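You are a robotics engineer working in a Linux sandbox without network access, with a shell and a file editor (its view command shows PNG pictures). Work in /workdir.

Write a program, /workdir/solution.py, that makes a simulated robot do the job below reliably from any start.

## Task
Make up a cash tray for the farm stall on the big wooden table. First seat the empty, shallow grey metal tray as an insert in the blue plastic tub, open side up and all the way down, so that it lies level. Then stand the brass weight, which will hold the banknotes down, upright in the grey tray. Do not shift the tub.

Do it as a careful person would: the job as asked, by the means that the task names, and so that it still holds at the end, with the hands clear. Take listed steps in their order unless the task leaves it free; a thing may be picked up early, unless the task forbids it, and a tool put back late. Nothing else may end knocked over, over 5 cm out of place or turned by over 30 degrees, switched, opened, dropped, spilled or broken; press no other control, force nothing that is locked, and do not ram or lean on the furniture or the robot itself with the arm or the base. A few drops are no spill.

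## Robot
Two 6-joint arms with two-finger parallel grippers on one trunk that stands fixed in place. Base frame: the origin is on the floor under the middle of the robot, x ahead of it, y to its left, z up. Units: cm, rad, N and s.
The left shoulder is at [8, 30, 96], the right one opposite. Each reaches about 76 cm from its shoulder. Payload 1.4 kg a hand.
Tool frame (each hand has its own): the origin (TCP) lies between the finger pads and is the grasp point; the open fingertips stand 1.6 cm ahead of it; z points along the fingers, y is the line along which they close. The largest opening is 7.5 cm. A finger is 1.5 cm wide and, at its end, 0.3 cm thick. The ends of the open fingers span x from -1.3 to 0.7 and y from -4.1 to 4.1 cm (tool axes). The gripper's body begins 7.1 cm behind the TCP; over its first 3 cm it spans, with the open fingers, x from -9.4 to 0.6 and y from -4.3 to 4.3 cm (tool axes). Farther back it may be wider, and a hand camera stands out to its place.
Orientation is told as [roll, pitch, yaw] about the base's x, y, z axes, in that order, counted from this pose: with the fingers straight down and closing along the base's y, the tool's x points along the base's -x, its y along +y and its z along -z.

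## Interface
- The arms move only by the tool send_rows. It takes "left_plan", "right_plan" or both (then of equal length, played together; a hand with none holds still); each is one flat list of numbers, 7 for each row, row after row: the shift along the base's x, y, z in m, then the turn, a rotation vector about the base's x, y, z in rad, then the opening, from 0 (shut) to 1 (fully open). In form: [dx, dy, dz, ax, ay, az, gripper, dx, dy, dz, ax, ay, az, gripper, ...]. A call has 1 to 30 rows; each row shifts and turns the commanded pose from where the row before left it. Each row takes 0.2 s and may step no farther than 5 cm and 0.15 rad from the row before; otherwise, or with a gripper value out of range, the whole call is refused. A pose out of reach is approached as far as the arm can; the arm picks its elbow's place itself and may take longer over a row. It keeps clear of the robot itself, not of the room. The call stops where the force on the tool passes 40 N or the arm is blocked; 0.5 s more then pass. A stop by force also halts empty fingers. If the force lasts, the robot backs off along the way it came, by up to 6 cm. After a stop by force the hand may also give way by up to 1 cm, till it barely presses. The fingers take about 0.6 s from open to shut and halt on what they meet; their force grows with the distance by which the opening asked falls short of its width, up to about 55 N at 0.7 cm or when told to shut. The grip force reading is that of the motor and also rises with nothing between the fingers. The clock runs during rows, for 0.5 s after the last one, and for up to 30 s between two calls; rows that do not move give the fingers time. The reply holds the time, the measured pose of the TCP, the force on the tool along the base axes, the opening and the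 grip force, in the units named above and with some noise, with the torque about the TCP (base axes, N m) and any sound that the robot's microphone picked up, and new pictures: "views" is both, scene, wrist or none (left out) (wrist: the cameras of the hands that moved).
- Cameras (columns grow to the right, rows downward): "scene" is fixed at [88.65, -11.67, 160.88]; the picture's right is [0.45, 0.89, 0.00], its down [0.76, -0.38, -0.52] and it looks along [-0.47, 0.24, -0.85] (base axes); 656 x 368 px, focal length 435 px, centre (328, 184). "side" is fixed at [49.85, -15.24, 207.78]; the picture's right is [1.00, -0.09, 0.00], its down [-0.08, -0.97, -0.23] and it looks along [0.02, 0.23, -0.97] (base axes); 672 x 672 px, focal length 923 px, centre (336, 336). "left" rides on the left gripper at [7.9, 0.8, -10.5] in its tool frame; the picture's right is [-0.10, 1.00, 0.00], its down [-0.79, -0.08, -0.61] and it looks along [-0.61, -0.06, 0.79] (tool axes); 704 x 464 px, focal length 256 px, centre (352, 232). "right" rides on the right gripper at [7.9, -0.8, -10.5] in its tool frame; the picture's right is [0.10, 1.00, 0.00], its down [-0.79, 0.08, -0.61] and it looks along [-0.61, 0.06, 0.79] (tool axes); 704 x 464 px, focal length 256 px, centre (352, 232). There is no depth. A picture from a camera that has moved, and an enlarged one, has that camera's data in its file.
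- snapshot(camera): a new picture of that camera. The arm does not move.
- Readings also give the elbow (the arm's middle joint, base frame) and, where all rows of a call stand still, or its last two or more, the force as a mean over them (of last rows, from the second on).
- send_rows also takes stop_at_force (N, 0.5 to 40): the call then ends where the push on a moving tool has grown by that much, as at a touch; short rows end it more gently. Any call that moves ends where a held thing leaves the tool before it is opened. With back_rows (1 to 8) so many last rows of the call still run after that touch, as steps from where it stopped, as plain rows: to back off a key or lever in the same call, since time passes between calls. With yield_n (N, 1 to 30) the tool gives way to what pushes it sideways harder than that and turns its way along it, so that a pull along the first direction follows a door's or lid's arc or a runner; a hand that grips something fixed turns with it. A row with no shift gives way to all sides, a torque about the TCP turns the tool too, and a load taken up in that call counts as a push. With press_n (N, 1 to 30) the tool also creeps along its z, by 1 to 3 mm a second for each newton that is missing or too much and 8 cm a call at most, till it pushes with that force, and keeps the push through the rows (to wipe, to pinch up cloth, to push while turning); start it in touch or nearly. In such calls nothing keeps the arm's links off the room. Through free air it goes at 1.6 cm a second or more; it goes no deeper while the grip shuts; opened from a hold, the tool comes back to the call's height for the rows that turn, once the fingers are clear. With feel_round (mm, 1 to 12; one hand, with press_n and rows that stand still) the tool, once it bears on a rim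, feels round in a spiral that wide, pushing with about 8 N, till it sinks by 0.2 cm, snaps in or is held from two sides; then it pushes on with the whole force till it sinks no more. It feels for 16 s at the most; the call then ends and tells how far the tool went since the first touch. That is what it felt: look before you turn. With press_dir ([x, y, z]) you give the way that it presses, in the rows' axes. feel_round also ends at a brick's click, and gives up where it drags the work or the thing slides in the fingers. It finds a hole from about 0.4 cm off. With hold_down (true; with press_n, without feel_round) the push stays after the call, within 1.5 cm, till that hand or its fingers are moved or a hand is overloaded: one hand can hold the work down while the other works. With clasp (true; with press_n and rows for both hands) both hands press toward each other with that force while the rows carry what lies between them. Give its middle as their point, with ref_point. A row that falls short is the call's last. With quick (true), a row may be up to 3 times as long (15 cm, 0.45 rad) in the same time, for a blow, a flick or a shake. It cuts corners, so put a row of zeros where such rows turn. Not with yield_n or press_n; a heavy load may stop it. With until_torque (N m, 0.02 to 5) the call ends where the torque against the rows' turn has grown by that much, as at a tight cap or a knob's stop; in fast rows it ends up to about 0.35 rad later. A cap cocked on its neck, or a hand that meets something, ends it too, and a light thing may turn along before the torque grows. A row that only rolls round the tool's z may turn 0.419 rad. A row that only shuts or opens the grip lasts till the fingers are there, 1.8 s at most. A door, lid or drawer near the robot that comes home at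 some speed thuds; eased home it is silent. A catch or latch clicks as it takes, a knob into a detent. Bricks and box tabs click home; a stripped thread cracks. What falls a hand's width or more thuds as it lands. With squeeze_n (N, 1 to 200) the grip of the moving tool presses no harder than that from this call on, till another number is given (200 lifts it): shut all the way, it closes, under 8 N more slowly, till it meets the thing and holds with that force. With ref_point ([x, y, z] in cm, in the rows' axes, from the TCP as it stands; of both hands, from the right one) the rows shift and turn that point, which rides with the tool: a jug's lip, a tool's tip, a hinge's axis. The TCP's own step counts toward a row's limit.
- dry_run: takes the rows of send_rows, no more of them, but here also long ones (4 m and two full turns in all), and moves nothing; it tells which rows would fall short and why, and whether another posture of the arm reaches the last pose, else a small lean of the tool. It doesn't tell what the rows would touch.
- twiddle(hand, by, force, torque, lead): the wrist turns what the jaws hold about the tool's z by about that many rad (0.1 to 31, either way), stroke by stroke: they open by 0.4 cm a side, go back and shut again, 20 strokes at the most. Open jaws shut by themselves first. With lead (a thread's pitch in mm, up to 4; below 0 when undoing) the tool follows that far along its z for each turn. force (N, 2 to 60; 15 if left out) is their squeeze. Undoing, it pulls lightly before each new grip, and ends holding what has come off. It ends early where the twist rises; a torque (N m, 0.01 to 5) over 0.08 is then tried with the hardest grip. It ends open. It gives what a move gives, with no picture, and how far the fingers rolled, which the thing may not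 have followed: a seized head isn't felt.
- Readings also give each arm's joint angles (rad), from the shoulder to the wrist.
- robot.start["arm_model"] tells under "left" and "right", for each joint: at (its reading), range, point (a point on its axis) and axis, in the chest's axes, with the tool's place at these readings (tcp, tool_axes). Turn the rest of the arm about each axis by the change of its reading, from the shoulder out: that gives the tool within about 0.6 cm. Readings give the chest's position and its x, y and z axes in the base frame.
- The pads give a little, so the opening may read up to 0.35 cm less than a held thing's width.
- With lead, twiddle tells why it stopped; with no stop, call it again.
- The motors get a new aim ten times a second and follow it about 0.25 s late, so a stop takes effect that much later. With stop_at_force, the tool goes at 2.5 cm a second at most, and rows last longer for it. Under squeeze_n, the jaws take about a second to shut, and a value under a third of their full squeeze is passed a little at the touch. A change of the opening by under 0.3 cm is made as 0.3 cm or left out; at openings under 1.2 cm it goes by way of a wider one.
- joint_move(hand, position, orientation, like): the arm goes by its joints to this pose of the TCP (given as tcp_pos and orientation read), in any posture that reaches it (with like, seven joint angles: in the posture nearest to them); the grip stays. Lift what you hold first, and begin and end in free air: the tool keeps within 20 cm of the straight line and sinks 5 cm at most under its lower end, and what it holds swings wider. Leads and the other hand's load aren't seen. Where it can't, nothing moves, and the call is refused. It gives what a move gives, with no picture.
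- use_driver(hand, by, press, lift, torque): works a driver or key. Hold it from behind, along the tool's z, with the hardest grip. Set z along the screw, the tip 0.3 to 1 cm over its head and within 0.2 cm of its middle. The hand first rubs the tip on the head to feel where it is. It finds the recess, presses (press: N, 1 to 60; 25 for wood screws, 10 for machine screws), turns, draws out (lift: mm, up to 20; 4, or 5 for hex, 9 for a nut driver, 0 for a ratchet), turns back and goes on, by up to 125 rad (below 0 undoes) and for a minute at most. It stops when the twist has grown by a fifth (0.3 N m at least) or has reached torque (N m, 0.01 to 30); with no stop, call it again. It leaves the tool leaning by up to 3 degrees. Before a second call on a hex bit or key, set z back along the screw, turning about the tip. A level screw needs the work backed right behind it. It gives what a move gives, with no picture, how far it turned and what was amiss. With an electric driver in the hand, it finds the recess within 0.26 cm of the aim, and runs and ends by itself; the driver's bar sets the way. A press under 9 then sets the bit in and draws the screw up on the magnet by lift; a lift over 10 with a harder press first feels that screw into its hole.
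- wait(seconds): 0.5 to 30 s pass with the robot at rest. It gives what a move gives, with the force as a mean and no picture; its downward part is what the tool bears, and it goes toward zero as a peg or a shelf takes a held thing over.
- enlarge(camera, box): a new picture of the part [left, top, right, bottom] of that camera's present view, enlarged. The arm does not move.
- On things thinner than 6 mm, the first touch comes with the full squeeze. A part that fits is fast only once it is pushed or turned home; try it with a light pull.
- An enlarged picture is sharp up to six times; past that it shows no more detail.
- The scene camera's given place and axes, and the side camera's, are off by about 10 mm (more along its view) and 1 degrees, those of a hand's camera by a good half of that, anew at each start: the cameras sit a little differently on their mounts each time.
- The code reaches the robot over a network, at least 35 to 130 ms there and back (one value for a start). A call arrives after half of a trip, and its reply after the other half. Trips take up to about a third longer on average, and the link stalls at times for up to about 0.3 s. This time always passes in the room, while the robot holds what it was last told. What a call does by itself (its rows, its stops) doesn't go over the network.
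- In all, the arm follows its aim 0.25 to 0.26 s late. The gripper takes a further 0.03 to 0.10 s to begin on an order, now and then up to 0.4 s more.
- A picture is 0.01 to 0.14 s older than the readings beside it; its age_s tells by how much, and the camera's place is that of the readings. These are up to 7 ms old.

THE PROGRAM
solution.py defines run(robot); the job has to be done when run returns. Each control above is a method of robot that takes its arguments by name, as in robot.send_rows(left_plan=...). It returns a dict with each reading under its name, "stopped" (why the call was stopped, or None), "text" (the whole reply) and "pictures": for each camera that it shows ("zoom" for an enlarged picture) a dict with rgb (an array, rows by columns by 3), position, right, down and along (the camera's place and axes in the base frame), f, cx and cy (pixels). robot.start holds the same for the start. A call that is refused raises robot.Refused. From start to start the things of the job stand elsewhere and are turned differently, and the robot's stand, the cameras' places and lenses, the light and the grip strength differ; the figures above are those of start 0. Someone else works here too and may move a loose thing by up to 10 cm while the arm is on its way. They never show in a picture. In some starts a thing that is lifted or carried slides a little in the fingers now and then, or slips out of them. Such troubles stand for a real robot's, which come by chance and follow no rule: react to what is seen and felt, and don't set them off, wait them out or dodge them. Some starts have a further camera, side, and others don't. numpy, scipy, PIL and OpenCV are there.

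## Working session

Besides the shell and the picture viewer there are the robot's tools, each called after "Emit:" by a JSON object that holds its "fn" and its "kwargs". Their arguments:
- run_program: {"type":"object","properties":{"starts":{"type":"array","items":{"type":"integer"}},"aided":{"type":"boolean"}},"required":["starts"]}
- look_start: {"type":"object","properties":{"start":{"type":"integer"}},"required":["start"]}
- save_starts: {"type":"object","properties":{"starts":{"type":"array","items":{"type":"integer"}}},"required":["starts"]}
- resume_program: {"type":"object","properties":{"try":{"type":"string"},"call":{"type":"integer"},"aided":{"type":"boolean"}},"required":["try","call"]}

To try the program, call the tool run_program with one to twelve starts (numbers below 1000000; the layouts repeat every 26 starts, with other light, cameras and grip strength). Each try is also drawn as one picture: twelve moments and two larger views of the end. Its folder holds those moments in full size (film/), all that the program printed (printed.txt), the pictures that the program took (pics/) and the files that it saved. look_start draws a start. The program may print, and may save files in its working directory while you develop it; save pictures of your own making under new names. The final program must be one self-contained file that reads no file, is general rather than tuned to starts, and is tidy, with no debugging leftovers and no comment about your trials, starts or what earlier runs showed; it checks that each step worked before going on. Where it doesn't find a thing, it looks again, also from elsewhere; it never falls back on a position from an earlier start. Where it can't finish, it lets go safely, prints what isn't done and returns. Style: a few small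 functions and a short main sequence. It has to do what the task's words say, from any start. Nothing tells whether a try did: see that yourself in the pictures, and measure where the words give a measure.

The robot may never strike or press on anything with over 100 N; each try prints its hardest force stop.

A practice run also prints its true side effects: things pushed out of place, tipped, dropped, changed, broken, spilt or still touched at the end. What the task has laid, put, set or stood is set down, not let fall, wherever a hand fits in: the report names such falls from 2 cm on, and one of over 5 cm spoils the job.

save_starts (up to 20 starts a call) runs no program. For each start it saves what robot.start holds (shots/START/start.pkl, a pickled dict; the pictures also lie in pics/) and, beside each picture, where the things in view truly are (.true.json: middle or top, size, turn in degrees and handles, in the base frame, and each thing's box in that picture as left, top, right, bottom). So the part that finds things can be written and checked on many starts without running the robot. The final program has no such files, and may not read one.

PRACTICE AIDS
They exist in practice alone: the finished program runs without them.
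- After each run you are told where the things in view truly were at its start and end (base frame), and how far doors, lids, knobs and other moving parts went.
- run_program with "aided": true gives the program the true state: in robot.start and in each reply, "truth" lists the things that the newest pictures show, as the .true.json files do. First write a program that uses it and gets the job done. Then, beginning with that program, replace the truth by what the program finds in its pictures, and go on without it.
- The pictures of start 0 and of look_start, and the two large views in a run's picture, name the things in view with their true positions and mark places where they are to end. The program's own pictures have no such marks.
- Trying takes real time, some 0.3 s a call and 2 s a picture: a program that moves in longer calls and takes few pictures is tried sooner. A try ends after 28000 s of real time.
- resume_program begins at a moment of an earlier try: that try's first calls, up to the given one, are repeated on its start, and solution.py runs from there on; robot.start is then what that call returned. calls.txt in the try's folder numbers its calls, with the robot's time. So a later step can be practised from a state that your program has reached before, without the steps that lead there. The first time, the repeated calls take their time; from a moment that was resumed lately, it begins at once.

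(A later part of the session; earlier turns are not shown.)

View /workdir/m.png

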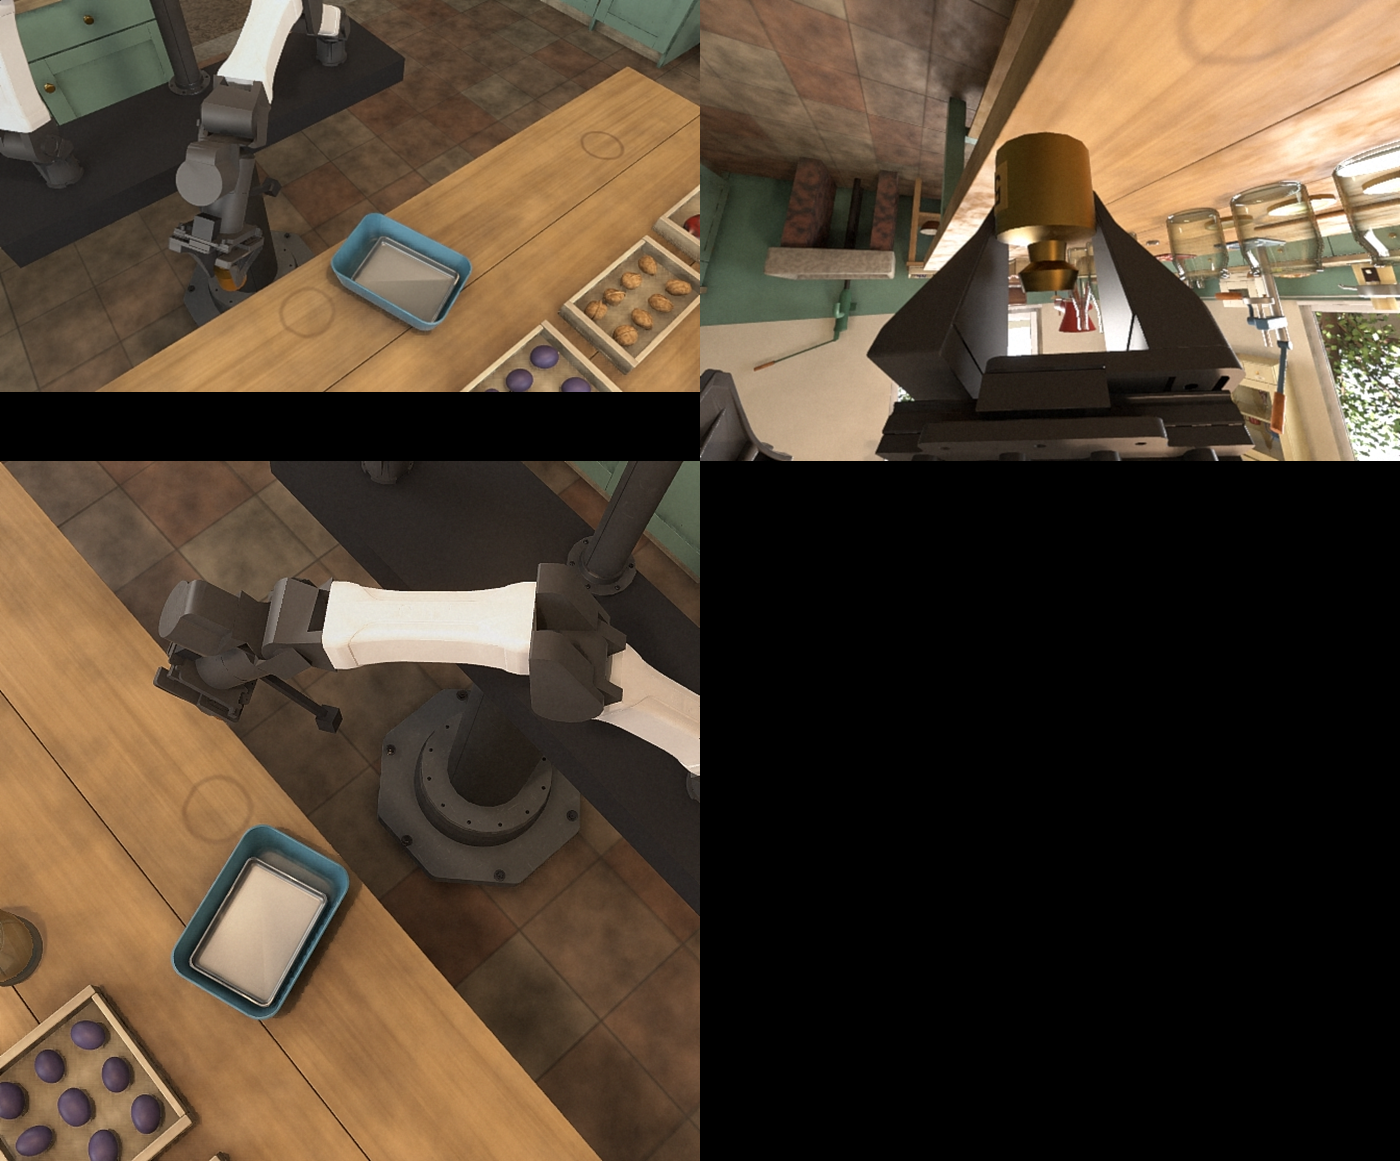

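```bash
cd /workdir; wc -l dev/core.py; ls; ls runs; sed -n 1,330p dev/core.py
```

```text
1094 dev/core.py
__pycache__
dev
lay.py
m.png
m2.png
pics
runs
shots
solution.py
start0
002_start0
004_start0
005_start1
005_start10
005_start32
005_start4
005_start5
005_start7
005_start8
005_start9
006_start0
007_start1
008_start0
008_start10
008_start11
008_start12
008_start2
008_start3
008_start4
008_start5
008_start6
008_start7
008_start8
008_start9
009_start7
010_start0
010_start11
010_start12
010_start2
010_start3
010_start7
011_start26
011_start27
011_start28
011_start29
011_start30
011_start31
011_start32
011_start33
011_start34
011_start35
011_start36
011_start37
012_start36
013_start34
013_start52
013_start53
013_start54
013_start55
013_start64
014_start27
014_start31
014_start32
014_start33
014_start35
014_start36
015_start38
015_start56
015_start57
015_start58
015_start59
015_start60
015_start61
015_start62
015_start63
015_start78
015_start79
015_start80
016_start61
017_start61
018_start62
019_start27
019_start31
019_start32
019_start33
019_start35
019_start36
020_start36
"""Seat the grey tray in the blue tub, then stand the brass weight in the tray.

The things are found by colour and placed exactly by fitting their outlines to edges in the pictures.
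The same fit tells where a hand truly is, and what it holds, so each approach is corrected as it goes.
Lengths are in cm, and poses are 4 x 4 matrices in the base frame.
"""
import itertools
from collections import namedtuple
from functools import partial
from operator import itemgetter

import cv2
import numpy as np
from scipy.spatial.transform import Rotation

DEG = np.pi / 180
UP = np.array([0.0, 0.0, 1.0])
TABLE = 80.0
TUB_RIM = TABLE + 5.5
CARRY = TUB_RIM + 2.5  # height of a carried thing's foot

# A shape is made of convex parts, each a stack of rounded rectangles: (height, half length, half width, corner radius).
SHAPES = {
    "tub": [[(0.0, 8.3, 5.3, 1.5), (0.4, 8.9, 5.9, 2.1), (5.5, 10.0, 7.0, 2.6)]],
    "tray": [[(0.0, 7.0, 5.0, 0.5), (0.45, 7.3, 5.3, 0.8), (1.85, 7.5, 5.5, 1.2), (2.0, 7.4, 5.4, 1.1)]],
    "weight": [[(0.0, 2.15, 2.15, 2.15), (3.65, 2.15, 2.15, 2.15), (4.3, 0.8, 0.8, 0.8)],
               [(4.9, 0.8, 0.8, 0.8), (5.2, 1.2, 1.2, 1.2), (5.95, 1.05, 1.05, 1.05)]],
}
WALL = 0.25
RIM = {"tub": WALL, "tray": 0.12}  # how far inside its outer edge the near rim shows
FLOOR = {"tub": 0.4, "tray": 0.35}
ORDER = list(SHAPES)
GOES_IN = {"tray": "tub", "weight": "tray"}
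# Ranges of log(red / green) and log(green / blue), counted from those of the table's wood.
HUES = {
    "tub": [(-9.0, -0.29), (-9.0, -0.22)],
    "tray": [(-0.28, -0.06), (-0.5, -0.11)],
    "weight": [(-0.1, 0.27), (0.17, 9.0)],
}

# Cuts through a finger, in the tool frame: (z, least x, greatest x, thickness).
FINGER = [(1.6, -0.8, 0.6, 0.18), (-0.7, -2.6, 0.6, 0.45), (-3.7, -5.0, 0.6, 1.6), (-6.6, -9.4, 0.6, 2.7)]
CAMERA = np.array([8.5, 0.0, -11.5])
FULLY_OPEN = 7.5
# Finger openings on the table, for taking from the tub and for letting go there, and the range read while holding.
Jaws = namedtuple("Jaws", "wide narrow parting least most")
JAWS = {
    "tub": Jaws(3.2, 3.2, 3.2, 0.1, 0.9),
    "tray": Jaws(3.2, 1.6, 0.9, 0.1, 0.7),
    "weight": Jaws(FULLY_OPEN, 5.8, 5.8, 1.2, 4.8),
}
# Heights over the grasp from which the descending hand looks.
HOVER = {"tub": (6.0, 3.5), "tray": (6.0, 2.3), "weight": (7.5, 4.5)}

# How far a pose may stray from where it is expected: x, y, z and the turns about them.
FIRM = np.repeat([1e-3, 1e-5], 3)
RESTING = np.array([0.5, 0.5, 1e-3, 1e-5, 1e-5, 2.5 * DEG])
LOOSE = np.repeat([0.6, 4 * DEG], 3)
TAKEN = {"tray": np.repeat([0.4, 3 * DEG], 3), "weight": np.repeat([0.4, 0.4 * DEG], 3)}
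HELD = {"tray": np.array([0.1, 0.04, 0.1, 0.6 * DEG, 2 * DEG, 0.6 * DEG]), "weight": TAKEN["weight"]}
FIXED_CAMERA = np.repeat([1.2, 0.9 * DEG], 3)
HAND_CAMERA = np.repeat([0.6, 0.6 * DEG], 3)
HAND_UNSEEN = np.repeat([1.2, 4 * DEG], 3)
HAND_SEEN = np.repeat([0.7, 2.5 * DEG], 3)
LEAST_SHAKE = np.repeat([0.9, 2 * DEG], 3)


class Trouble(Exception):
    """A step did not work out."""


class Moved(Trouble):
    """A thing is no longer where it stood."""


class Slipped(Trouble):
    """A thing has slid in the fingers, or out of them."""


# ---------------------------------------------------------------- geometry

def frame(position=(0, 0, 0), axes=np.eye(3)):
    pose = np.eye(4)
    pose[:3, :3], pose[:3, 3] = axes, position
    return pose


def turn(rotvec):
    return Rotation.from_rotvec(rotvec).as_matrix()


def tool_axes(yaw, lean, tilt=0.0):
    """Fingers down, leant forward in their own plane, tilted across it, and turned about the vertical."""
    return Rotation.from_euler("ZXY", [yaw, tilt, -lean]).as_matrix() * [-1, 1, -1]


def apply(pose, points):
    return points @ pose[..., :3, :3].swapaxes(-1, -2) + pose[..., None, :3, 3]


def nudged(pose, step):
    return frame(pose[:3, 3] + step[:3], turn(step[3:]) @ pose[:3, :3])


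def gap(pose, origin):
    """The shift and the turn that lead from the origin to the pose."""
    return np.r_[pose[:3, 3] - origin[:3, 3], Rotation.from_matrix(pose[:3, :3] @ origin[:3, :3].T).as_rotvec()]


def raised(pose, height):
    return frame(height * UP) @ pose


def lying(pose):
    return pose[2, 2] < 0.5


def standing(pose, height):
    """The pose made level, at this height."""
    return frame([*pose[:2, 3], height], turn(np.arctan2(pose[1, 0], pose[0, 0]) * UP))


def tipped(pose, angle):
    """The poses of a weight that would stand at this one, tipped by the angle toward each of twelve sides."""
    middle = (2.5 * np.cos(angle) + 2.15 * np.sin(angle)) * UP
    return [pose @ frame(middle, turn(yaw * UP) @ turn([0, angle, 0])) @ frame(-2.5 * UP)
            for yaw in np.arange(0, 360, 30) * DEG]


def ring(z, a, b, r):
    angle = (np.arange(4)[:, None] * 90 + np.linspace(0, 90, 7)) * DEG
    x = np.array([[1], [-1], [-1], [1]]) * (a - r) + r * np.cos(angle)
    y = np.array([[1], [1], [-1], [-1]]) * (b - r) + r * np.sin(angle)
    return np.c_[x.ravel(), y.ravel(), np.full(x.size, z)]


def box(xs, ys, zs):
    return np.array(list(itertools.product(xs, ys, zs)), float)


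def ball(centre, radius):
    return centre + radius * np.r_[np.eye(3), -np.eye(3), box(*[(-0.6, 0.6)] * 3)]


def spread(corners, spacing=0.5):
    """Evenly spaced points on a closed line, and the line's direction at each."""
    corners = np.r_[corners, corners[:1]]
    run = np.r_[0, np.cumsum(np.linalg.norm(np.diff(corners, axis=0), axis=1))]
    places = np.arange(0, run[-1], spacing) + np.array([[-0.1], [0], [0.1]])
    before, points, after = np.stack([np.interp(places % run[-1], run, c) for c in corners.T], -1)
    return points, after - before


def depth_inside(name, points, rounding=1.0):
    """How far points, given in a shape's frame, lie inside the outer face of its side wall."""
    heights, *sizes = (np.array(SHAPES[name][0]) * [1, 1, 1, rounding]).T
    a, b, r = (np.interp(points[..., 2], heights, size) for size in sizes)
    dx, dy = np.abs(points[..., 0]) - a + r, np.abs(points[..., 1]) - b + r
    return r - np.hypot(np.maximum(dx, 0), np.maximum(dy, 0)) - np.minimum(np.maximum(dx, dy), 0)


def over(holder, pose):
    """Whether a pose lies within a holder's rim, seen from above."""
    return depth_inside(holder.name, apply(np.linalg.inv(holder.pose), pose[:3, 3] + 6 * UP))[0] > 0


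def distance_to(thing, points):
    """The distance of points from a thing's walls, whose corners count as square on the outside."""
    points = apply(np.linalg.inv(thing.pose), points)
    depth = depth_inside(thing.name, points)
    beside = np.maximum(depth - WALL, -depth_inside(thing.name, points, 0)) if thing.name in FLOOR else -depth
    return np.hypot(np.maximum(beside, 0), np.maximum(points[..., 2] - SHAPES[thing.name][-1][-1][0], 0))


def finger_parts(opening):
    return [np.vstack([box((x0, x1), side * (opening / 2 + np.array([0, thick])), [z]) for z, x0, x1, thick in cuts])
            for side in (1, -1) for cuts in zip(FINGER, FINGER[1:])]


def hand_parts(opening):
    return finger_parts(opening) + [box((-9.5, 0.9), (-4.6, 4.6), (-6.6, -9.0))]


def hand_skin(opening):
    """Points on the edges of the fingers, the gripper's body and the camera, in the tool frame."""
    z, back, front, thick = np.transpose([FINGER[0], FINGER[-1]])
    y = opening / 2 + thick
    finger = spread(np.r_[np.c_[front, y, z], np.c_[back, y, z][::-1]])[0]
    body = spread(np.array([(0.9, 4.6, -6.6), (0.9, -4.6, -6.6), (-9.5, -4.6, -6.6), (-9.5, 4.6, -6.6)]), 1.5)[0]
    return np.r_[finger, finger * [1, -1, 1], body, box(range(8), [0], [-11.2]), ball(CAMERA, 2.1)]


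# ---------------------------------------------------------------- seeing

class Belief:
    """A pose that pictures may correct. With a parent, it is expected to move along with that."""

    def __init__(self, pose, sigma, name=None, parts=None):
        self.pose, self.sigma, self.name, self.parent, self.grasp = pose, sigma, name, None, None
        self.parts = parts or [np.vstack([ring(*cut) for cut in part]) for part in SHAPES.get(name, [])]

    def foot(self, pose):
        """The height of the thing's lowest point at this pose."""
        return apply(pose, self.parts[0])[:, 2].min()

    def lifted(self, pose):
        """This pose of the thing, brought to the height for carrying."""
        return raised(pose, CARRY - self.foot(pose))


def camera_pose(picture):
    axes = np.c_[picture["right"], picture["down"], picture["along"]]
    return frame(picture["position"], Rotation.from_matrix(axes).as_matrix())


class View:
    """A picture, whose camera rides at `mount` on the pose `carrier`."""

    def __init__(self, picture, carrier, mount=np.eye(4)):
        self.carrier, self.mount = carrier, mount
        self.f, self.centre = picture["f"], np.array([picture["cx"], picture["cy"]]) - 0.5
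        light = np.log(cv2.GaussianBlur(picture["rgb"].astype(np.float32), (0, 0), 1.0) + 10)
        self.colour = np.dstack([-np.diff(light), light[..., 1]])  # the two hues, and brightness
        self.free = np.zeros(light.shape[:2], np.uint8)
        self.free[3:-3, 3:-3] = 1

    @property
    def camera(self):
        return self.carrier.pose @ self.mount

    def project(self, points):
        local = apply(np.linalg.inv(self.camera), points)
        return self.f * local[..., :2] / np.maximum(local[..., 2:], 0.1) + self.centre, local[..., 2]

    def blank(self, parts, margin):
        """Leave out what these convex parts cover."""
        for part in parts:
            pixels, depth = self.project(part)
            if (depth > 1).sum() > 2:
                hull = cv2.convexHull(pixels[depth > 1].astype(np.int32))
                cv2.fillConvexPoly(self.free, hull, 0)
                cv2.polylines(self.free, [hull], True, 0, int(2 * margin * self.f / max(depth.max(), 10)) + 1)

    def top_view(self, height):
        """Hues and brightness on GRID at this height, counted from the wood's; NaN where it is not seen."""
        pixels = self.project(GRID + height * UP)[0]
        colour = np.where(sample(self.free, pixels)[..., None] > 0, sample(self.colour, pixels), np.nan)
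        middle = colour[(abs(GRID[..., 0] - 62) < 12) & (abs(GRID[..., 1]) < 45) & ~np.isnan(colour[..., 0])]
        return colour - (np.median(middle, axis=0) if len(middle) else np.nan)


CELL = 0.5
GRID = np.stack(np.meshgrid(np.arange(32, 88, CELL), np.arange(-72, 72, CELL), TABLE, indexing="ij"), -1)[:, :, 0]


def sample(layer, pixels):
    pixels = pixels.astype(np.float32)
    return cv2.remap(layer, pixels[..., 0], pixels[..., 1], cv2.INTER_LINEAR, borderMode=cv2.BORDER_REPLICATE)


def footprint(name, yaw, margin):
    """A thing's outline from above, grown by the margin, in cells of GRID."""
    cells = np.arange(-15, 15.1, CELL)
    points = box(cells, cells, [1.85 if name == "weight" else 9]) @ turn(yaw * UP)
    return (depth_inside(name, points) > -margin).reshape(len(cells), -1).astype(np.float32)


def guesses(view, name, count=3):
    """The poses on the table where a patch of the thing's colour and size stands out most."""
    hues = view.top_view({"tub": 4.0, "tray": 1.5, "weight": 3.0}[name])[..., :2]
    least, most = np.transpose(HUES[name])
    alike = ((hues > least) & (hues < most)).all(2).astype(np.float32)
    yaws = [0.0] if name == "weight" else np.arange(0, 180, 7.5) * DEG
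    scores = []
    for yaw in yaws:
        inner, outer = footprint(name, yaw, 0), footprint(name, yaw, 2.5) - footprint(name, yaw, 0.7)
        kernel = inner / inner.sum() - outer / outer.sum()
        scores.append(cv2.filter2D(alike, -1, kernel, borderType=cv2.BORDER_CONSTANT))
    scores = np.array(scores)
    for _ in range(count):
        k, i, j = np.unravel_index(scores.argmax(), scores.shape)
        if scores[k, i, j] > 0.3:
            yield frame(GRID[i, j], turn(yaws[k] * UP)), scores[k, i, j]
        scores[:, np.linalg.norm(GRID - GRID[i, j], axis=2) < 5] = 0


def postures(name, pose, eyes):
    """The other ways in which a thing that seems to stand at this pose may have come to rest after a fall."""
    if name == "weight":
        return tipped(pose, 90 * DEG)
    axes = np.array([(1, 0, 0), (0, 1, 0), (-1, 0, 0), (0, -1, 0)])
    leaning = [pose @ frame(z * UP, turn(angle * DEG * axis)) for axis in axes for z, angle in ((1.5, 14), (3, 28))]
    on_rim = [frame(ray * (TUB_RIM - pose[2, 3]) / ray[2]) @ pose for ray in np.subtract(eyes, pose[:3, 3])]
    return leaning + on_rim


def hidden_by(thing, points, eye):
    """Which of the points a thing covers, seen from the eye."""
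    points, eye = np.split(apply(np.linalg.inv(thing.pose), np.vstack([points, eye])), [-1])
    top = SHAPES[thing.name][0][-1]
    rays = (eye - points) / np.linalg.norm(eye - points, axis=1, keepdims=True)
    path = points[:, None] + np.arange(0.5, 20, 0.35)[:, None] * rays[:, None]
    near = (np.abs(path - top[0] / 2 * UP) < [top[1] + 1.6, top[2] + 1.6, top[0] / 2]).all(2)
    depth = depth_inside(thing.name, path[near])
    near[near] = (depth > -0.2) & ((depth < 0.4) | (path[near][:, 2] < 0.4))
    return near.any(1)


def outline(view, thing, others):
    """A thing's visible edge points (in its frame), their normals in the picture, and how much brightness counts."""
    eye, lines, hulls = view.camera[:3, 3], [], []
    for part in thing.parts:
        pixels, depth = view.project(apply(thing.pose, part))
        if (depth > 1).sum() < 4:
            return [], [], []
        part, pixels = part[depth > 1], pixels[depth > 1].astype(np.float32)
        order = cv2.convexHull(pixels, returnPoints=False)[:, 0]
        lines.append(spread(part[order]))
        hulls.append(pixels[order])
    if thing.name in FLOOR:  # the near half of the rim shows against the inside
        z, *sizes = SHAPES[thing.name][0][-1]
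        points, ways = spread(ring(z, *np.subtract(sizes, RIM[thing.name])))
        sight = apply(np.linalg.inv(thing.pose), eye) - points
        near = (np.cross(ways, UP) * sight).sum(1) > 0.3 * np.linalg.norm(ways, axis=1) * np.linalg.norm(sight, axis=1)
        lines.append((points[near], ways[near]))
    source = np.concatenate([np.full(len(line[0]), i) for i, line in enumerate(lines)])
    points, ways = (np.vstack(column) for column in zip(*lines))
    pixels, ahead = view.project(apply(thing.pose, np.array([points, points + ways])))[0]
    normals = (ahead - pixels)[:, ::-1] * [1, -1] / (np.linalg.norm(ahead - pixels, axis=1, keepdims=True) + 1e-9)
    seen = sample(view.free, pixels[None])[0] > 0
```

```bash
cd /workdir; sed -n 330,720p dev/core.py
```

```text
    seen = sample(view.free, pixels[None])[0] > 0
    for i, hull in enumerate(hulls if len(hulls) > 1 else []):
        seen &= (source == i) | [cv2.pointPolygonTest(hull, tuple(p), False) < 0 for p in pixels + 2 * normals]
    for other in others:
        if other is not thing and seen.any():
            seen[seen] = ~hidden_by(other, apply(thing.pose, points[seen]), eye)
    shade = np.where((source < len(hulls)) & (thing.name in SHAPES), 0.12, 0.4)
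    return points[seen], normals[seen], shade[seen]


def nearest_edges(view, pixels, normals, shade, reach):
    """For each point, the offset and the clearness (0 to 1) of the best edge within about `reach` pixels."""
    half = int(min(2 * reach.max(), 70)) + 4
    offsets = np.arange(-half, half + 1)
    line = pixels[:, None] + offsets[:, None] * normals[:, None]
    colour = sum(sample(view.colour, line + (normals[:, ::-1] * [k, -k])[:, None]) for k in (-2, 0, 2)) / 3
    step = colour[:, 3:] - colour[:, :-3]
    step = np.hypot(step[..., :2].sum(2), shade[:, None] * step[..., 2]) * sample(view.free, line)[:, 1:-2]
    before, here, after = step[:, :-2], step[:, 1:-1], step[:, 2:]
    peak = (here >= before) & (here > after)
    place = offsets[2:-3] + 0.5 + peak * 0.5 * (before - after) / np.minimum(before + after - 2 * here, -1e-6)
    clear = peak * here ** 2 / (here ** 2 + 0.1 ** 2)
    best = np.arange(len(pixels)), (clear * np.exp(-0.5 * (place / reach[:, None]) ** 2)).argmax(1)
    return place[best], clear[best]


def leverage(pose, points, directions):
    """How a small shift and turn of a pose move points that ride on it, along these directions."""
    return np.c_[directions, np.cross(points - pose[:3, 3], directions)]


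def edge_terms(view, thing, edges, reach):
    """Least-squares terms that pull an outline onto the picture's edges, and how well each point sits."""
    points, normals, shade = edges
    points = apply(thing.pose, points)
    pixels, depth = view.project(points)
    scale = view.f / np.maximum(depth, 1)
    offset, clear = nearest_edges(view, pixels, normals, shade, np.maximum(reach * scale, 1.5))
    miss = offset / scale
    trust = 0.7 * np.sqrt(clear / (1 + (2 * miss / reach) ** 2)) / np.hypot(0.1 + reach / 2, 1.5 / scale)
    pulls = np.c_[normals, -(normals * (pixels - view.centre)).sum(1) / view.f] @ view.camera[:3, :3].T * trust[:, None]
    slopes = {thing: leverage(thing.pose, points, pulls), view.carrier: -leverage(view.carrier.pose, points, pulls)}
    return (slopes, miss * trust), clear * np.exp(-0.5 * (miss / np.hypot(0.1, 1 / scale)) ** 2)


def prior_terms(belief, homes):
    """Least-squares terms that hold a pose near where it is expected, and what its straying costs."""
    miss, slopes = gap(homes[belief], belief.pose), {belief: np.eye(6)}
    if belief.parent in homes:  # a held thing slides about the grasp point, along the tool's axes
        tool, axes = belief.parent.pose, belief.parent.pose[:3, :3].T
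        gripped = belief.pose @ np.linalg.inv(homes[belief]) @ homes[belief.parent]
        miss = (gap(tool, gripped).reshape(2, 3) @ axes.T).ravel()
        slopes = {key: sign * np.r_[leverage(key.pose, tool[:3, 3], axes), np.c_[0 * axes, axes]]
                  for key, sign in ((belief, 1), (belief.parent, -1))}
    surprise = 1 + ((miss / belief.sigma) ** 2).sum() / 12
    trust = np.diag(1 / belief.sigma) / np.sqrt(surprise)
    return ({key: trust @ slope for key, slope in slopes.items()}, trust @ miss), 6 * np.log(surprise)


def settle(views, things, homes, screens):
    """Move the things and the cameras till the outlines lie on edges; gives a score and each outline's support."""
    for reach in (1.5, 0.9, 0.45, 0.2):
        outlines = {(view, thing): outline(view, thing, things + screens) for view in views for thing in things}
        for _ in range(3):
            found = {key: edge_terms(*key, edges, reach) for key, edges in outlines.items() if len(edges[0])}
            priors = [prior_terms(belief, homes) for belief in homes]
            terms = [term for term, _ in priors + list(found.values())]
            J = np.block([[slopes.get(belief, np.zeros((len(miss), 6))) for belief in homes] for slopes, miss in terms])
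            steps = np.linalg.solve(J.T @ J, J.T @ np.concatenate([miss for _, miss in terms]))
            for belief, step in zip(homes, steps.reshape(-1, 6)):
                belief.pose = nudged(belief.pose, step)
    support = {key: sits for key, (_, sits) in found.items()}
    return sum((sits - 0.3).sum() for sits in support.values()) - sum(cost for _, cost in priors), support


def refine(views, things, tries, screens=()):
    """Settle several times, each time with another pose shaken, and keep the best outcome. Screens only hide things."""
    homes = {belief: belief.pose for belief in [view.carrier for view in views] + things}
    shaky = itertools.cycle([belief for belief in homes if belief.sigma is not FIRM and belief.sigma is not RESTING])
    noise, best = np.random.default_rng(0), (-np.inf, {}, homes)
    for _ in range(tries):
        score, support = settle(views, things, homes, list(screens))
        if score > best[0]:
            best = score, support, {belief: belief.pose for belief in homes}
        shaken = next(shaky)
        shake = noise.normal(size=6) * np.maximum(shaken.sigma, LEAST_SHAKE) * (shaken.sigma > FIRM)
        move = nudged(homes[shaken], shake) @ np.linalg.inv(best[2][shaken])
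        for belief, pose in best[2].items():
            belief.pose = move @ pose if shaken in (belief, belief.parent) else pose
    for belief, pose in best[2].items():
        belief.pose = pose
    return best[1]


def sureness(support, thing, views):
    """The share of a thing's visible outline that lies on edges, and the number of its points."""
    sits = np.concatenate([support.get((view, thing), []) for view in views])
    return sits.sum() / (len(sits) + 4), len(sits)


# ---------------------------------------------------------------- arms

class Arm:
    """One arm. It tracks its commanded pose (aim), its read pose, and how the true pose differs from that."""

    def __init__(self, robot, name):
        self.robot, self.name = robot, name
        self.base = np.add(robot.start["chest position"], robot.start["arm_model"][name]["point"][0]) * [1, 1, 0]
        self.base[2] = robot.start["chest position"][2]
        self.side = np.sign(self.base[1])
        self.note(robot.start)
        self.aim, self.opening, self.held = self.read, FULLY_OPEN, None
        self.shift, self.twist, self.seen_at, self.origin = np.eye(4), np.eye(4), None, None
        self.mount = self.given_mount = np.linalg.inv(self.read) @ camera_pose(robot.start["pictures"][name])

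    def note(self, reply):
        axes = Rotation.from_euler("xyz", reply[self.name + "_orientation"]).as_matrix() @ tool_axes(0, 0)
        self.read = frame(reply[self.name + "_tcp_pos"], axes)
        self.width, self.elbow = reply[self.name + "_opening"], np.array(reply[self.name + "_elbow"])

    @property
    def pose(self):
        return self.shift @ self.read @ self.twist

    @property
    def sigma(self):
        """The farther the hand has gone since it was placed by sight, the less sure its pose is."""
        if self.seen_at is None:
            return HAND_UNSEEN
        distance, angle = np.linalg.norm(gap(self.read, self.seen_at).reshape(2, 3), axis=1)
        return HAND_SEEN * min(0.3 + distance / 30 + angle / 1.5, 1)

    def as_read(self, pose):
        return np.linalg.inv(self.shift) @ pose @ self.twist.T

    def learn(self, true_pose):
        self.shift = frame(true_pose[:3, 3] - self.read[:3, 3])
        self.twist, self.seen_at = frame(axes=self.read[:3, :3].T @ true_pose[:3, :3]), self.read

    def parts(self):
        """Convex parts that cover the hand and the forearm, in the base frame."""
        wrist, out, pitch = self.wrist(self.pose)
        link = frame(self.base + wrist, tool_axes(np.arctan2(out[1], out[0]), pitch))
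        motor = apply(link, box((-9.5, 3), (-3.5, 3.5), (-4, 3.5)))
        joint = apply(link, box((-3, 4), (-3.5, 3.5), (-11, 0)))
        neck = np.r_[ball(np.array([-4.4, 0, -9]), 3.3), ball(np.array([-4.4, 0, -16]), 3.3)]
        camera = np.r_[ball(CAMERA, 2.1), ball(np.array([-1, 0, -12]), 1)]
        parts = [apply(self.pose, part) for part in hand_parts(self.width) + [neck, camera]]
        return parts + [motor, np.r_[joint, ball(self.elbow, 5)]]

    def wrist(self, poses):
        """For these tool poses: the wrist's place from the base, the level direction of that, and the wrist's pitch."""
        place = apply(poses, np.array([[-4.4, 0, -16.65]]))[..., 0, :] - self.base
        out = place * [1, 1, 0] / np.linalg.norm(place[..., :2], axis=-1, keepdims=True)
        return place, out, np.arctan2((poses[..., :3, 2] * out).sum(-1), -poses[..., 2, 2])

    def margin(self, poses):
        """By about how many cm read poses lie inside the arm's reach and the range of its wrist."""
        upper, fore, x = 26.4, 25.2, poses[..., :3, 0]
        wrist, out, pitch = self.wrist(poses)
        r, h = (wrist * out).sum(-1) - 2 - 7.4 * np.sin(pitch), wrist[..., 2] + 7.4 * np.cos(pitch)
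        span = np.hypot(r, h)
        slope = np.arctan2(r, h) + np.arccos(np.clip((fore ** 2 + span ** 2 - upper ** 2) / (2 * fore * span), -1, 1))
        ahead = out * np.cos(pitch)[..., None] + UP * np.sin(pitch)[..., None]
        roll = np.arccos(np.clip(-(x * ahead).sum(-1), -1, 1))
        return np.minimum.reduce([upper + fore - span, 20 * (slope + pitch - 1.365), 20 * (2.06 - roll)])

    def polar(self, pose):
        """A pose as bearing, radius and height from the arm's base, yaw from that bearing, lean and tilt."""
        x, y, z = pose[:3, 3] - self.base
        bearing = np.arctan2(y, x)
        yaw, tilt, pitch = Rotation.from_matrix(turn(-bearing * UP) @ pose[:3, :3] * [-1, 1, -1]).as_euler("ZXY")
        return np.array([bearing, np.hypot(x, y), z, yaw, -pitch, tilt])

    def from_polar(self, bearing, radius, z, yaw, lean, tilt):
        """The inverse of polar, drawn in toward the base or leant forward as far as reach demands."""
        for give in np.arange(0, 15, 0.25):
            for r, leant in ((radius - give, lean), (radius, lean + 3 * DEG * give)):
                pose = frame(self.base + turn(bearing * UP) @ [r, 0, z], tool_axes(bearing + yaw, leant, tilt))
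                if self.margin(pose) > 0.2:
                    return pose
        raise Trouble(f"the {self.name} arm cannot reach the pose")

    def send(self, aims):
        for first in range(0, len(aims), 30):
            rows = []
            for aim in aims[first:first + 30]:
                step, self.aim = gap(aim, self.aim), aim
                rows += [*step[:3] / 100, *step[3:], self.opening / FULLY_OPEN]
            reply = self.robot.send_rows(**{self.name + "_plan": [float(value) for value in rows]})
            self.note(reply)
            if reply["stopped"]:
                self.aim = self.read
            if self.held and (self.width < JAWS[self.held.name].least or "left the tool" in (reply["stopped"] or "")):
                name, self.held = self.held.name, None
                raise Slipped(f"the {name} slipped out of the fingers")
            if reply["stopped"]:
                raise Trouble(reply["stopped"])

    def glide(self, aim, pace):
        """Lead the aim round the arm's base to a new one, by at most `pace` cm a row."""
        start, end = self.polar(self.aim), self.polar(aim)
        for count in range(1, 200):
            aims = [self.from_polar(*values) for values in np.linspace(start, end, count + 1)[1:]]
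            steps = np.array([gap(b, a) for a, b in zip([self.aim] + aims, aims)]).reshape(-1, 2, 3)
            if (np.linalg.norm(steps, axis=2) <= [pace, 0.035 * pace]).all():
                return self.send(aims)
        raise Trouble(f"the {self.name} arm has no smooth way to the pose")

    def move(self, pose, pace=1.0, rounds=3):
        """Bring the true tool pose here. The aim keeps its lead over the reading, which makes up for sag."""
        goal = self.as_read(pose)
        for _ in range(rounds):
            if (np.linalg.norm(gap(goal, self.read).reshape(2, 3), axis=1) < [0.18, 0.8 * DEG]).all():
                break
            swing = turn((self.polar(goal)[0] - self.polar(self.read)[0]) * UP)
            lead = gap(self.aim, self.read).reshape(2, 3) @ swing.T
            most = np.array([[3.5, 3.5, 7.5], [0.2] * 3] if self.opening == 0 else [[1.0, 1.0, 1.5], [0.04] * 3])
            self.glide(nudged(goal, np.clip(lead, np.maximum(-most, [-9, -9, -1.2]), most).ravel()), pace)

    def grip(self, opening):
        self.opening = opening
        self.send([self.aim] * 2)

    def carry(self, pose, pace=1.0):
        """Bring the held thing here."""
        self.move(pose @ np.linalg.inv(self.held.grasp), pace)

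    def set_down(self, pose, opening, supported=True):
        """Lower the held thing to the pose, let what supports it there take it over, and let go."""
        self.carry(raised(pose, 0.15), pace=0.6)
        if supported:
            self.glide(raised(self.read, -0.5), pace=0.7)
        self.release(opening)

    def release(self, opening):
        self.held, start = None, self.pose
        self.grip(opening)
        self.move(raised(start, 1.5), rounds=2)
        self.move(raised(start, 7.5), rounds=1)

    def carry_back(self):
        """Bring the held thing over the spot that it was taken from."""
        for pose in (self.pose @ self.held.grasp, self.origin):
            self.carry(self.held.lifted(pose), pace=1.5)

    def travel(self, pose):
        """Move the empty hand to a pose by way of a height that clears the things."""
        for stop in (self.pose, pose):
            if stop[2, 3] < TABLE + 11:
                self.move(raised(stop, TABLE + 11 - stop[2, 3]), 3.5 if stop is pose else 1.5, rounds=1)
        self.move(pose, 3.5, rounds=2)

    def park(self):
        if self.opening == 0:
            self.release(min(self.width + 2.0, FULLY_OPEN))
        pose = frame([24, 47 * self.side, 100], tool_axes(0.6 * self.side, 20 * DEG))
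        if np.linalg.norm(gap(pose, self.pose)[:3]) > 3:
            self.travel(pose)
        if np.linalg.norm(gap(self.aim, self.read)[:3]) > 1.3:  # a free, empty hand rests near its aim
            self.aim = self.read


# ---------------------------------------------------------------- the table and what is on it

class World:
    """The cameras, the arms, and what is known of the things."""

    def __init__(self, robot):
        self.robot, self.things, self.bare = robot, {}, None
        self.snags = []  # where a hand's camera was when a move went wrong
        self.tub_home = None  # where the tub is to stay
        self.arms = [Arm(robot, "left"), Arm(robot, "right")]
        self.cameras = {name: Belief(camera_pose(picture), FIRM) for name, picture in robot.start["pictures"].items()
                        if name in ("scene", "side")}

    @property
    def busy(self):
        """The arm that holds something, if any."""
        return next((arm for arm in self.arms if arm.held), None)

    def fixed_views(self, around=None):
        """New views of the fixed cameras: whole, or enlarged around a point."""
        views = []
        for name, camera in self.cameras.items():
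            if around is None:
                view = View(self.robot.snapshot(camera=name)["pictures"][name], camera)
            else:
                whole = View(self.robot.start["pictures"][name], camera)
                pixels = whole.project(ball(around, 15))[0]
                corners = np.clip([pixels.min(0), pixels.max(0)], 0, whole.free.shape[::-1]).astype(int)
                if (corners[1] - corners[0]).min() < 40:
                    continue
                view = View(self.robot.enlarge(camera=name, box=corners.ravel().tolist())["pictures"]["zoom"], camera)
            view.blank([part for arm in self.arms for part in arm.parts()], 0.8)
            views.append(view)
        return views

    def hand_picture(self, arm):
        picture = self.robot.snapshot(camera=arm.name)["pictures"][arm.name]
        arm.read = camera_pose(picture) @ np.linalg.inv(arm.given_mount)
        return picture

    def hand_view(self, arm):
        view = View(self.hand_picture(arm), Belief(arm.pose, arm.sigma), arm.mount)
        view.blank([apply(arm.pose, part) for part in hand_parts(arm.width)], 0.3)
        return view

    def survey(self, arm, y):
        """Hold the open hand over the table; place its camera by the fingers, and the hand by the known things."""
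        arm.opening = FULLY_OPEN
        arm.travel(frame([47, y, TABLE + 16], tool_axes(np.arctan2(y - arm.base[1], 41), 15 * DEG)))
        view = View(self.hand_picture(arm), Belief(arm.given_mount, HAND_CAMERA))
        view.free[300:] = 0
        fingers = Belief(np.eye(4), FIRM, parts=finger_parts(arm.width))
        if sureness(refine([view], [fingers], 20), fingers, [view])[0] > 0.65:
            arm.mount = view.carrier.pose
        view, things = self.hand_view(arm), [Belief(thing.pose, FIRM, name) for name, thing in self.things.items()]
        support = refine([view], things, 40)
        if any(sureness(support, thing, [view])[0] > 0.6 for thing in things if thing.name != "weight"):
            arm.learn(view.carrier.pose)
        return view

    def acquaint(self, arm):
        """Survey with an arm that has not done so yet."""
        for y in (24, 12, 34):
            if arm.mount is arm.given_mount or arm.seen_at is None:
                self.survey(arm, y * arm.side)
        arm.park()

    def detect(self, name, views):
        """Search the views for a thing that stands on the table."""
        found = []
        for view in views:
            still = Belief(view.carrier.pose, FIRM)
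            view.carrier, carrier = still, view.carrier
            for pose, likeness in guesses(view, name):
                thing = Belief(pose, np.array([1, 1, 0.7, DEG, DEG, 5 * DEG]), name)
                sure = sureness(refine([view], [thing], 4), thing, [view])[0]
                if sure > 0.38:
                    found.append((sure + likeness, thing.pose))
            view.carrier = carrier
        if found:
            self.things[name] = Belief(max(found, key=itemgetter(0))[1], LOOSE, name)
            self.level(name)
        return bool(found)

    def holders(self, name):
        """The things that this one may be in."""
        return [self.things[other] for other in ORDER[:ORDER.index(name)] if other in self.things]

    def floor(self, name, pose):
        """The height of what a thing at this pose would rest on."""
        floors = [holder.pose[2, 3] + FLOOR[holder.name] for holder in self.holders(name) if over(holder, pose)]
        return max(floors, default=TABLE)

    def level(self, name):
        """Take a thing that stands about level, or a lying weight, to rest on the floor under it."""
        thing = self.things[name]
        height, axis = self.floor(name, thing.pose), thing.pose[:3, 2]
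        if axis[2] > np.cos(5 * DEG) and thing.pose[2, 3] < height + 3:
            thing.pose, thing.sigma = standing(thing.pose, height), RESTING
        elif name == "weight" and lying(thing.pose):
            axes = turn(np.arctan2(axis[1], axis[0]) * UP) @ turn([0, 90 * DEG, 0])
            thing.pose, thing.sigma = frame([*thing.pose[:2, 3], height + 2.15], axes), RESTING

    def examine(self, name):
        """Tell from enlarged views whether a thing stands, leans or lies."""
        thing, holders = self.things[name], self.holders(name)
        views, found = self.fixed_views(thing.pose[:3, 3] + UP), []
        for pose in [thing.pose] + postures(name, thing.pose, [view.camera[:3, 3] for view in views]):
            trial = Belief(pose, np.array([1, 1, 0.7, *[DEG if name == "weight" else 5 * DEG] * 2, 8 * DEG]), name)
            sure = sureness(refine(views, [trial], 3, holders), trial, views)[0]
            found.append((sure + 0.05 * (pose is thing.pose), trial.pose))
        thing.pose, thing.sigma = max(found, key=itemgetter(0))[1], LOOSE
        self.level(name)

    def find(self, name, views):
        """Look for a thing in the fixed cameras' views, then with the free hands from several places."""
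        known, self.things = self.things, {key: thing for key, thing in self.things.items() if key != name}
        if self.detect(name, views):
            return
        for y, arm in itertools.product((24, 6, 42), [arm for arm in self.arms if not arm.held]):
            views = [self.survey(arm, y * arm.side)]
            arm.park()
            if self.detect(name, views + self.fixed_views()):
                return
        self.things = known
        raise Trouble(f"the {name} is not to be seen")

    def take_stock(self):
```

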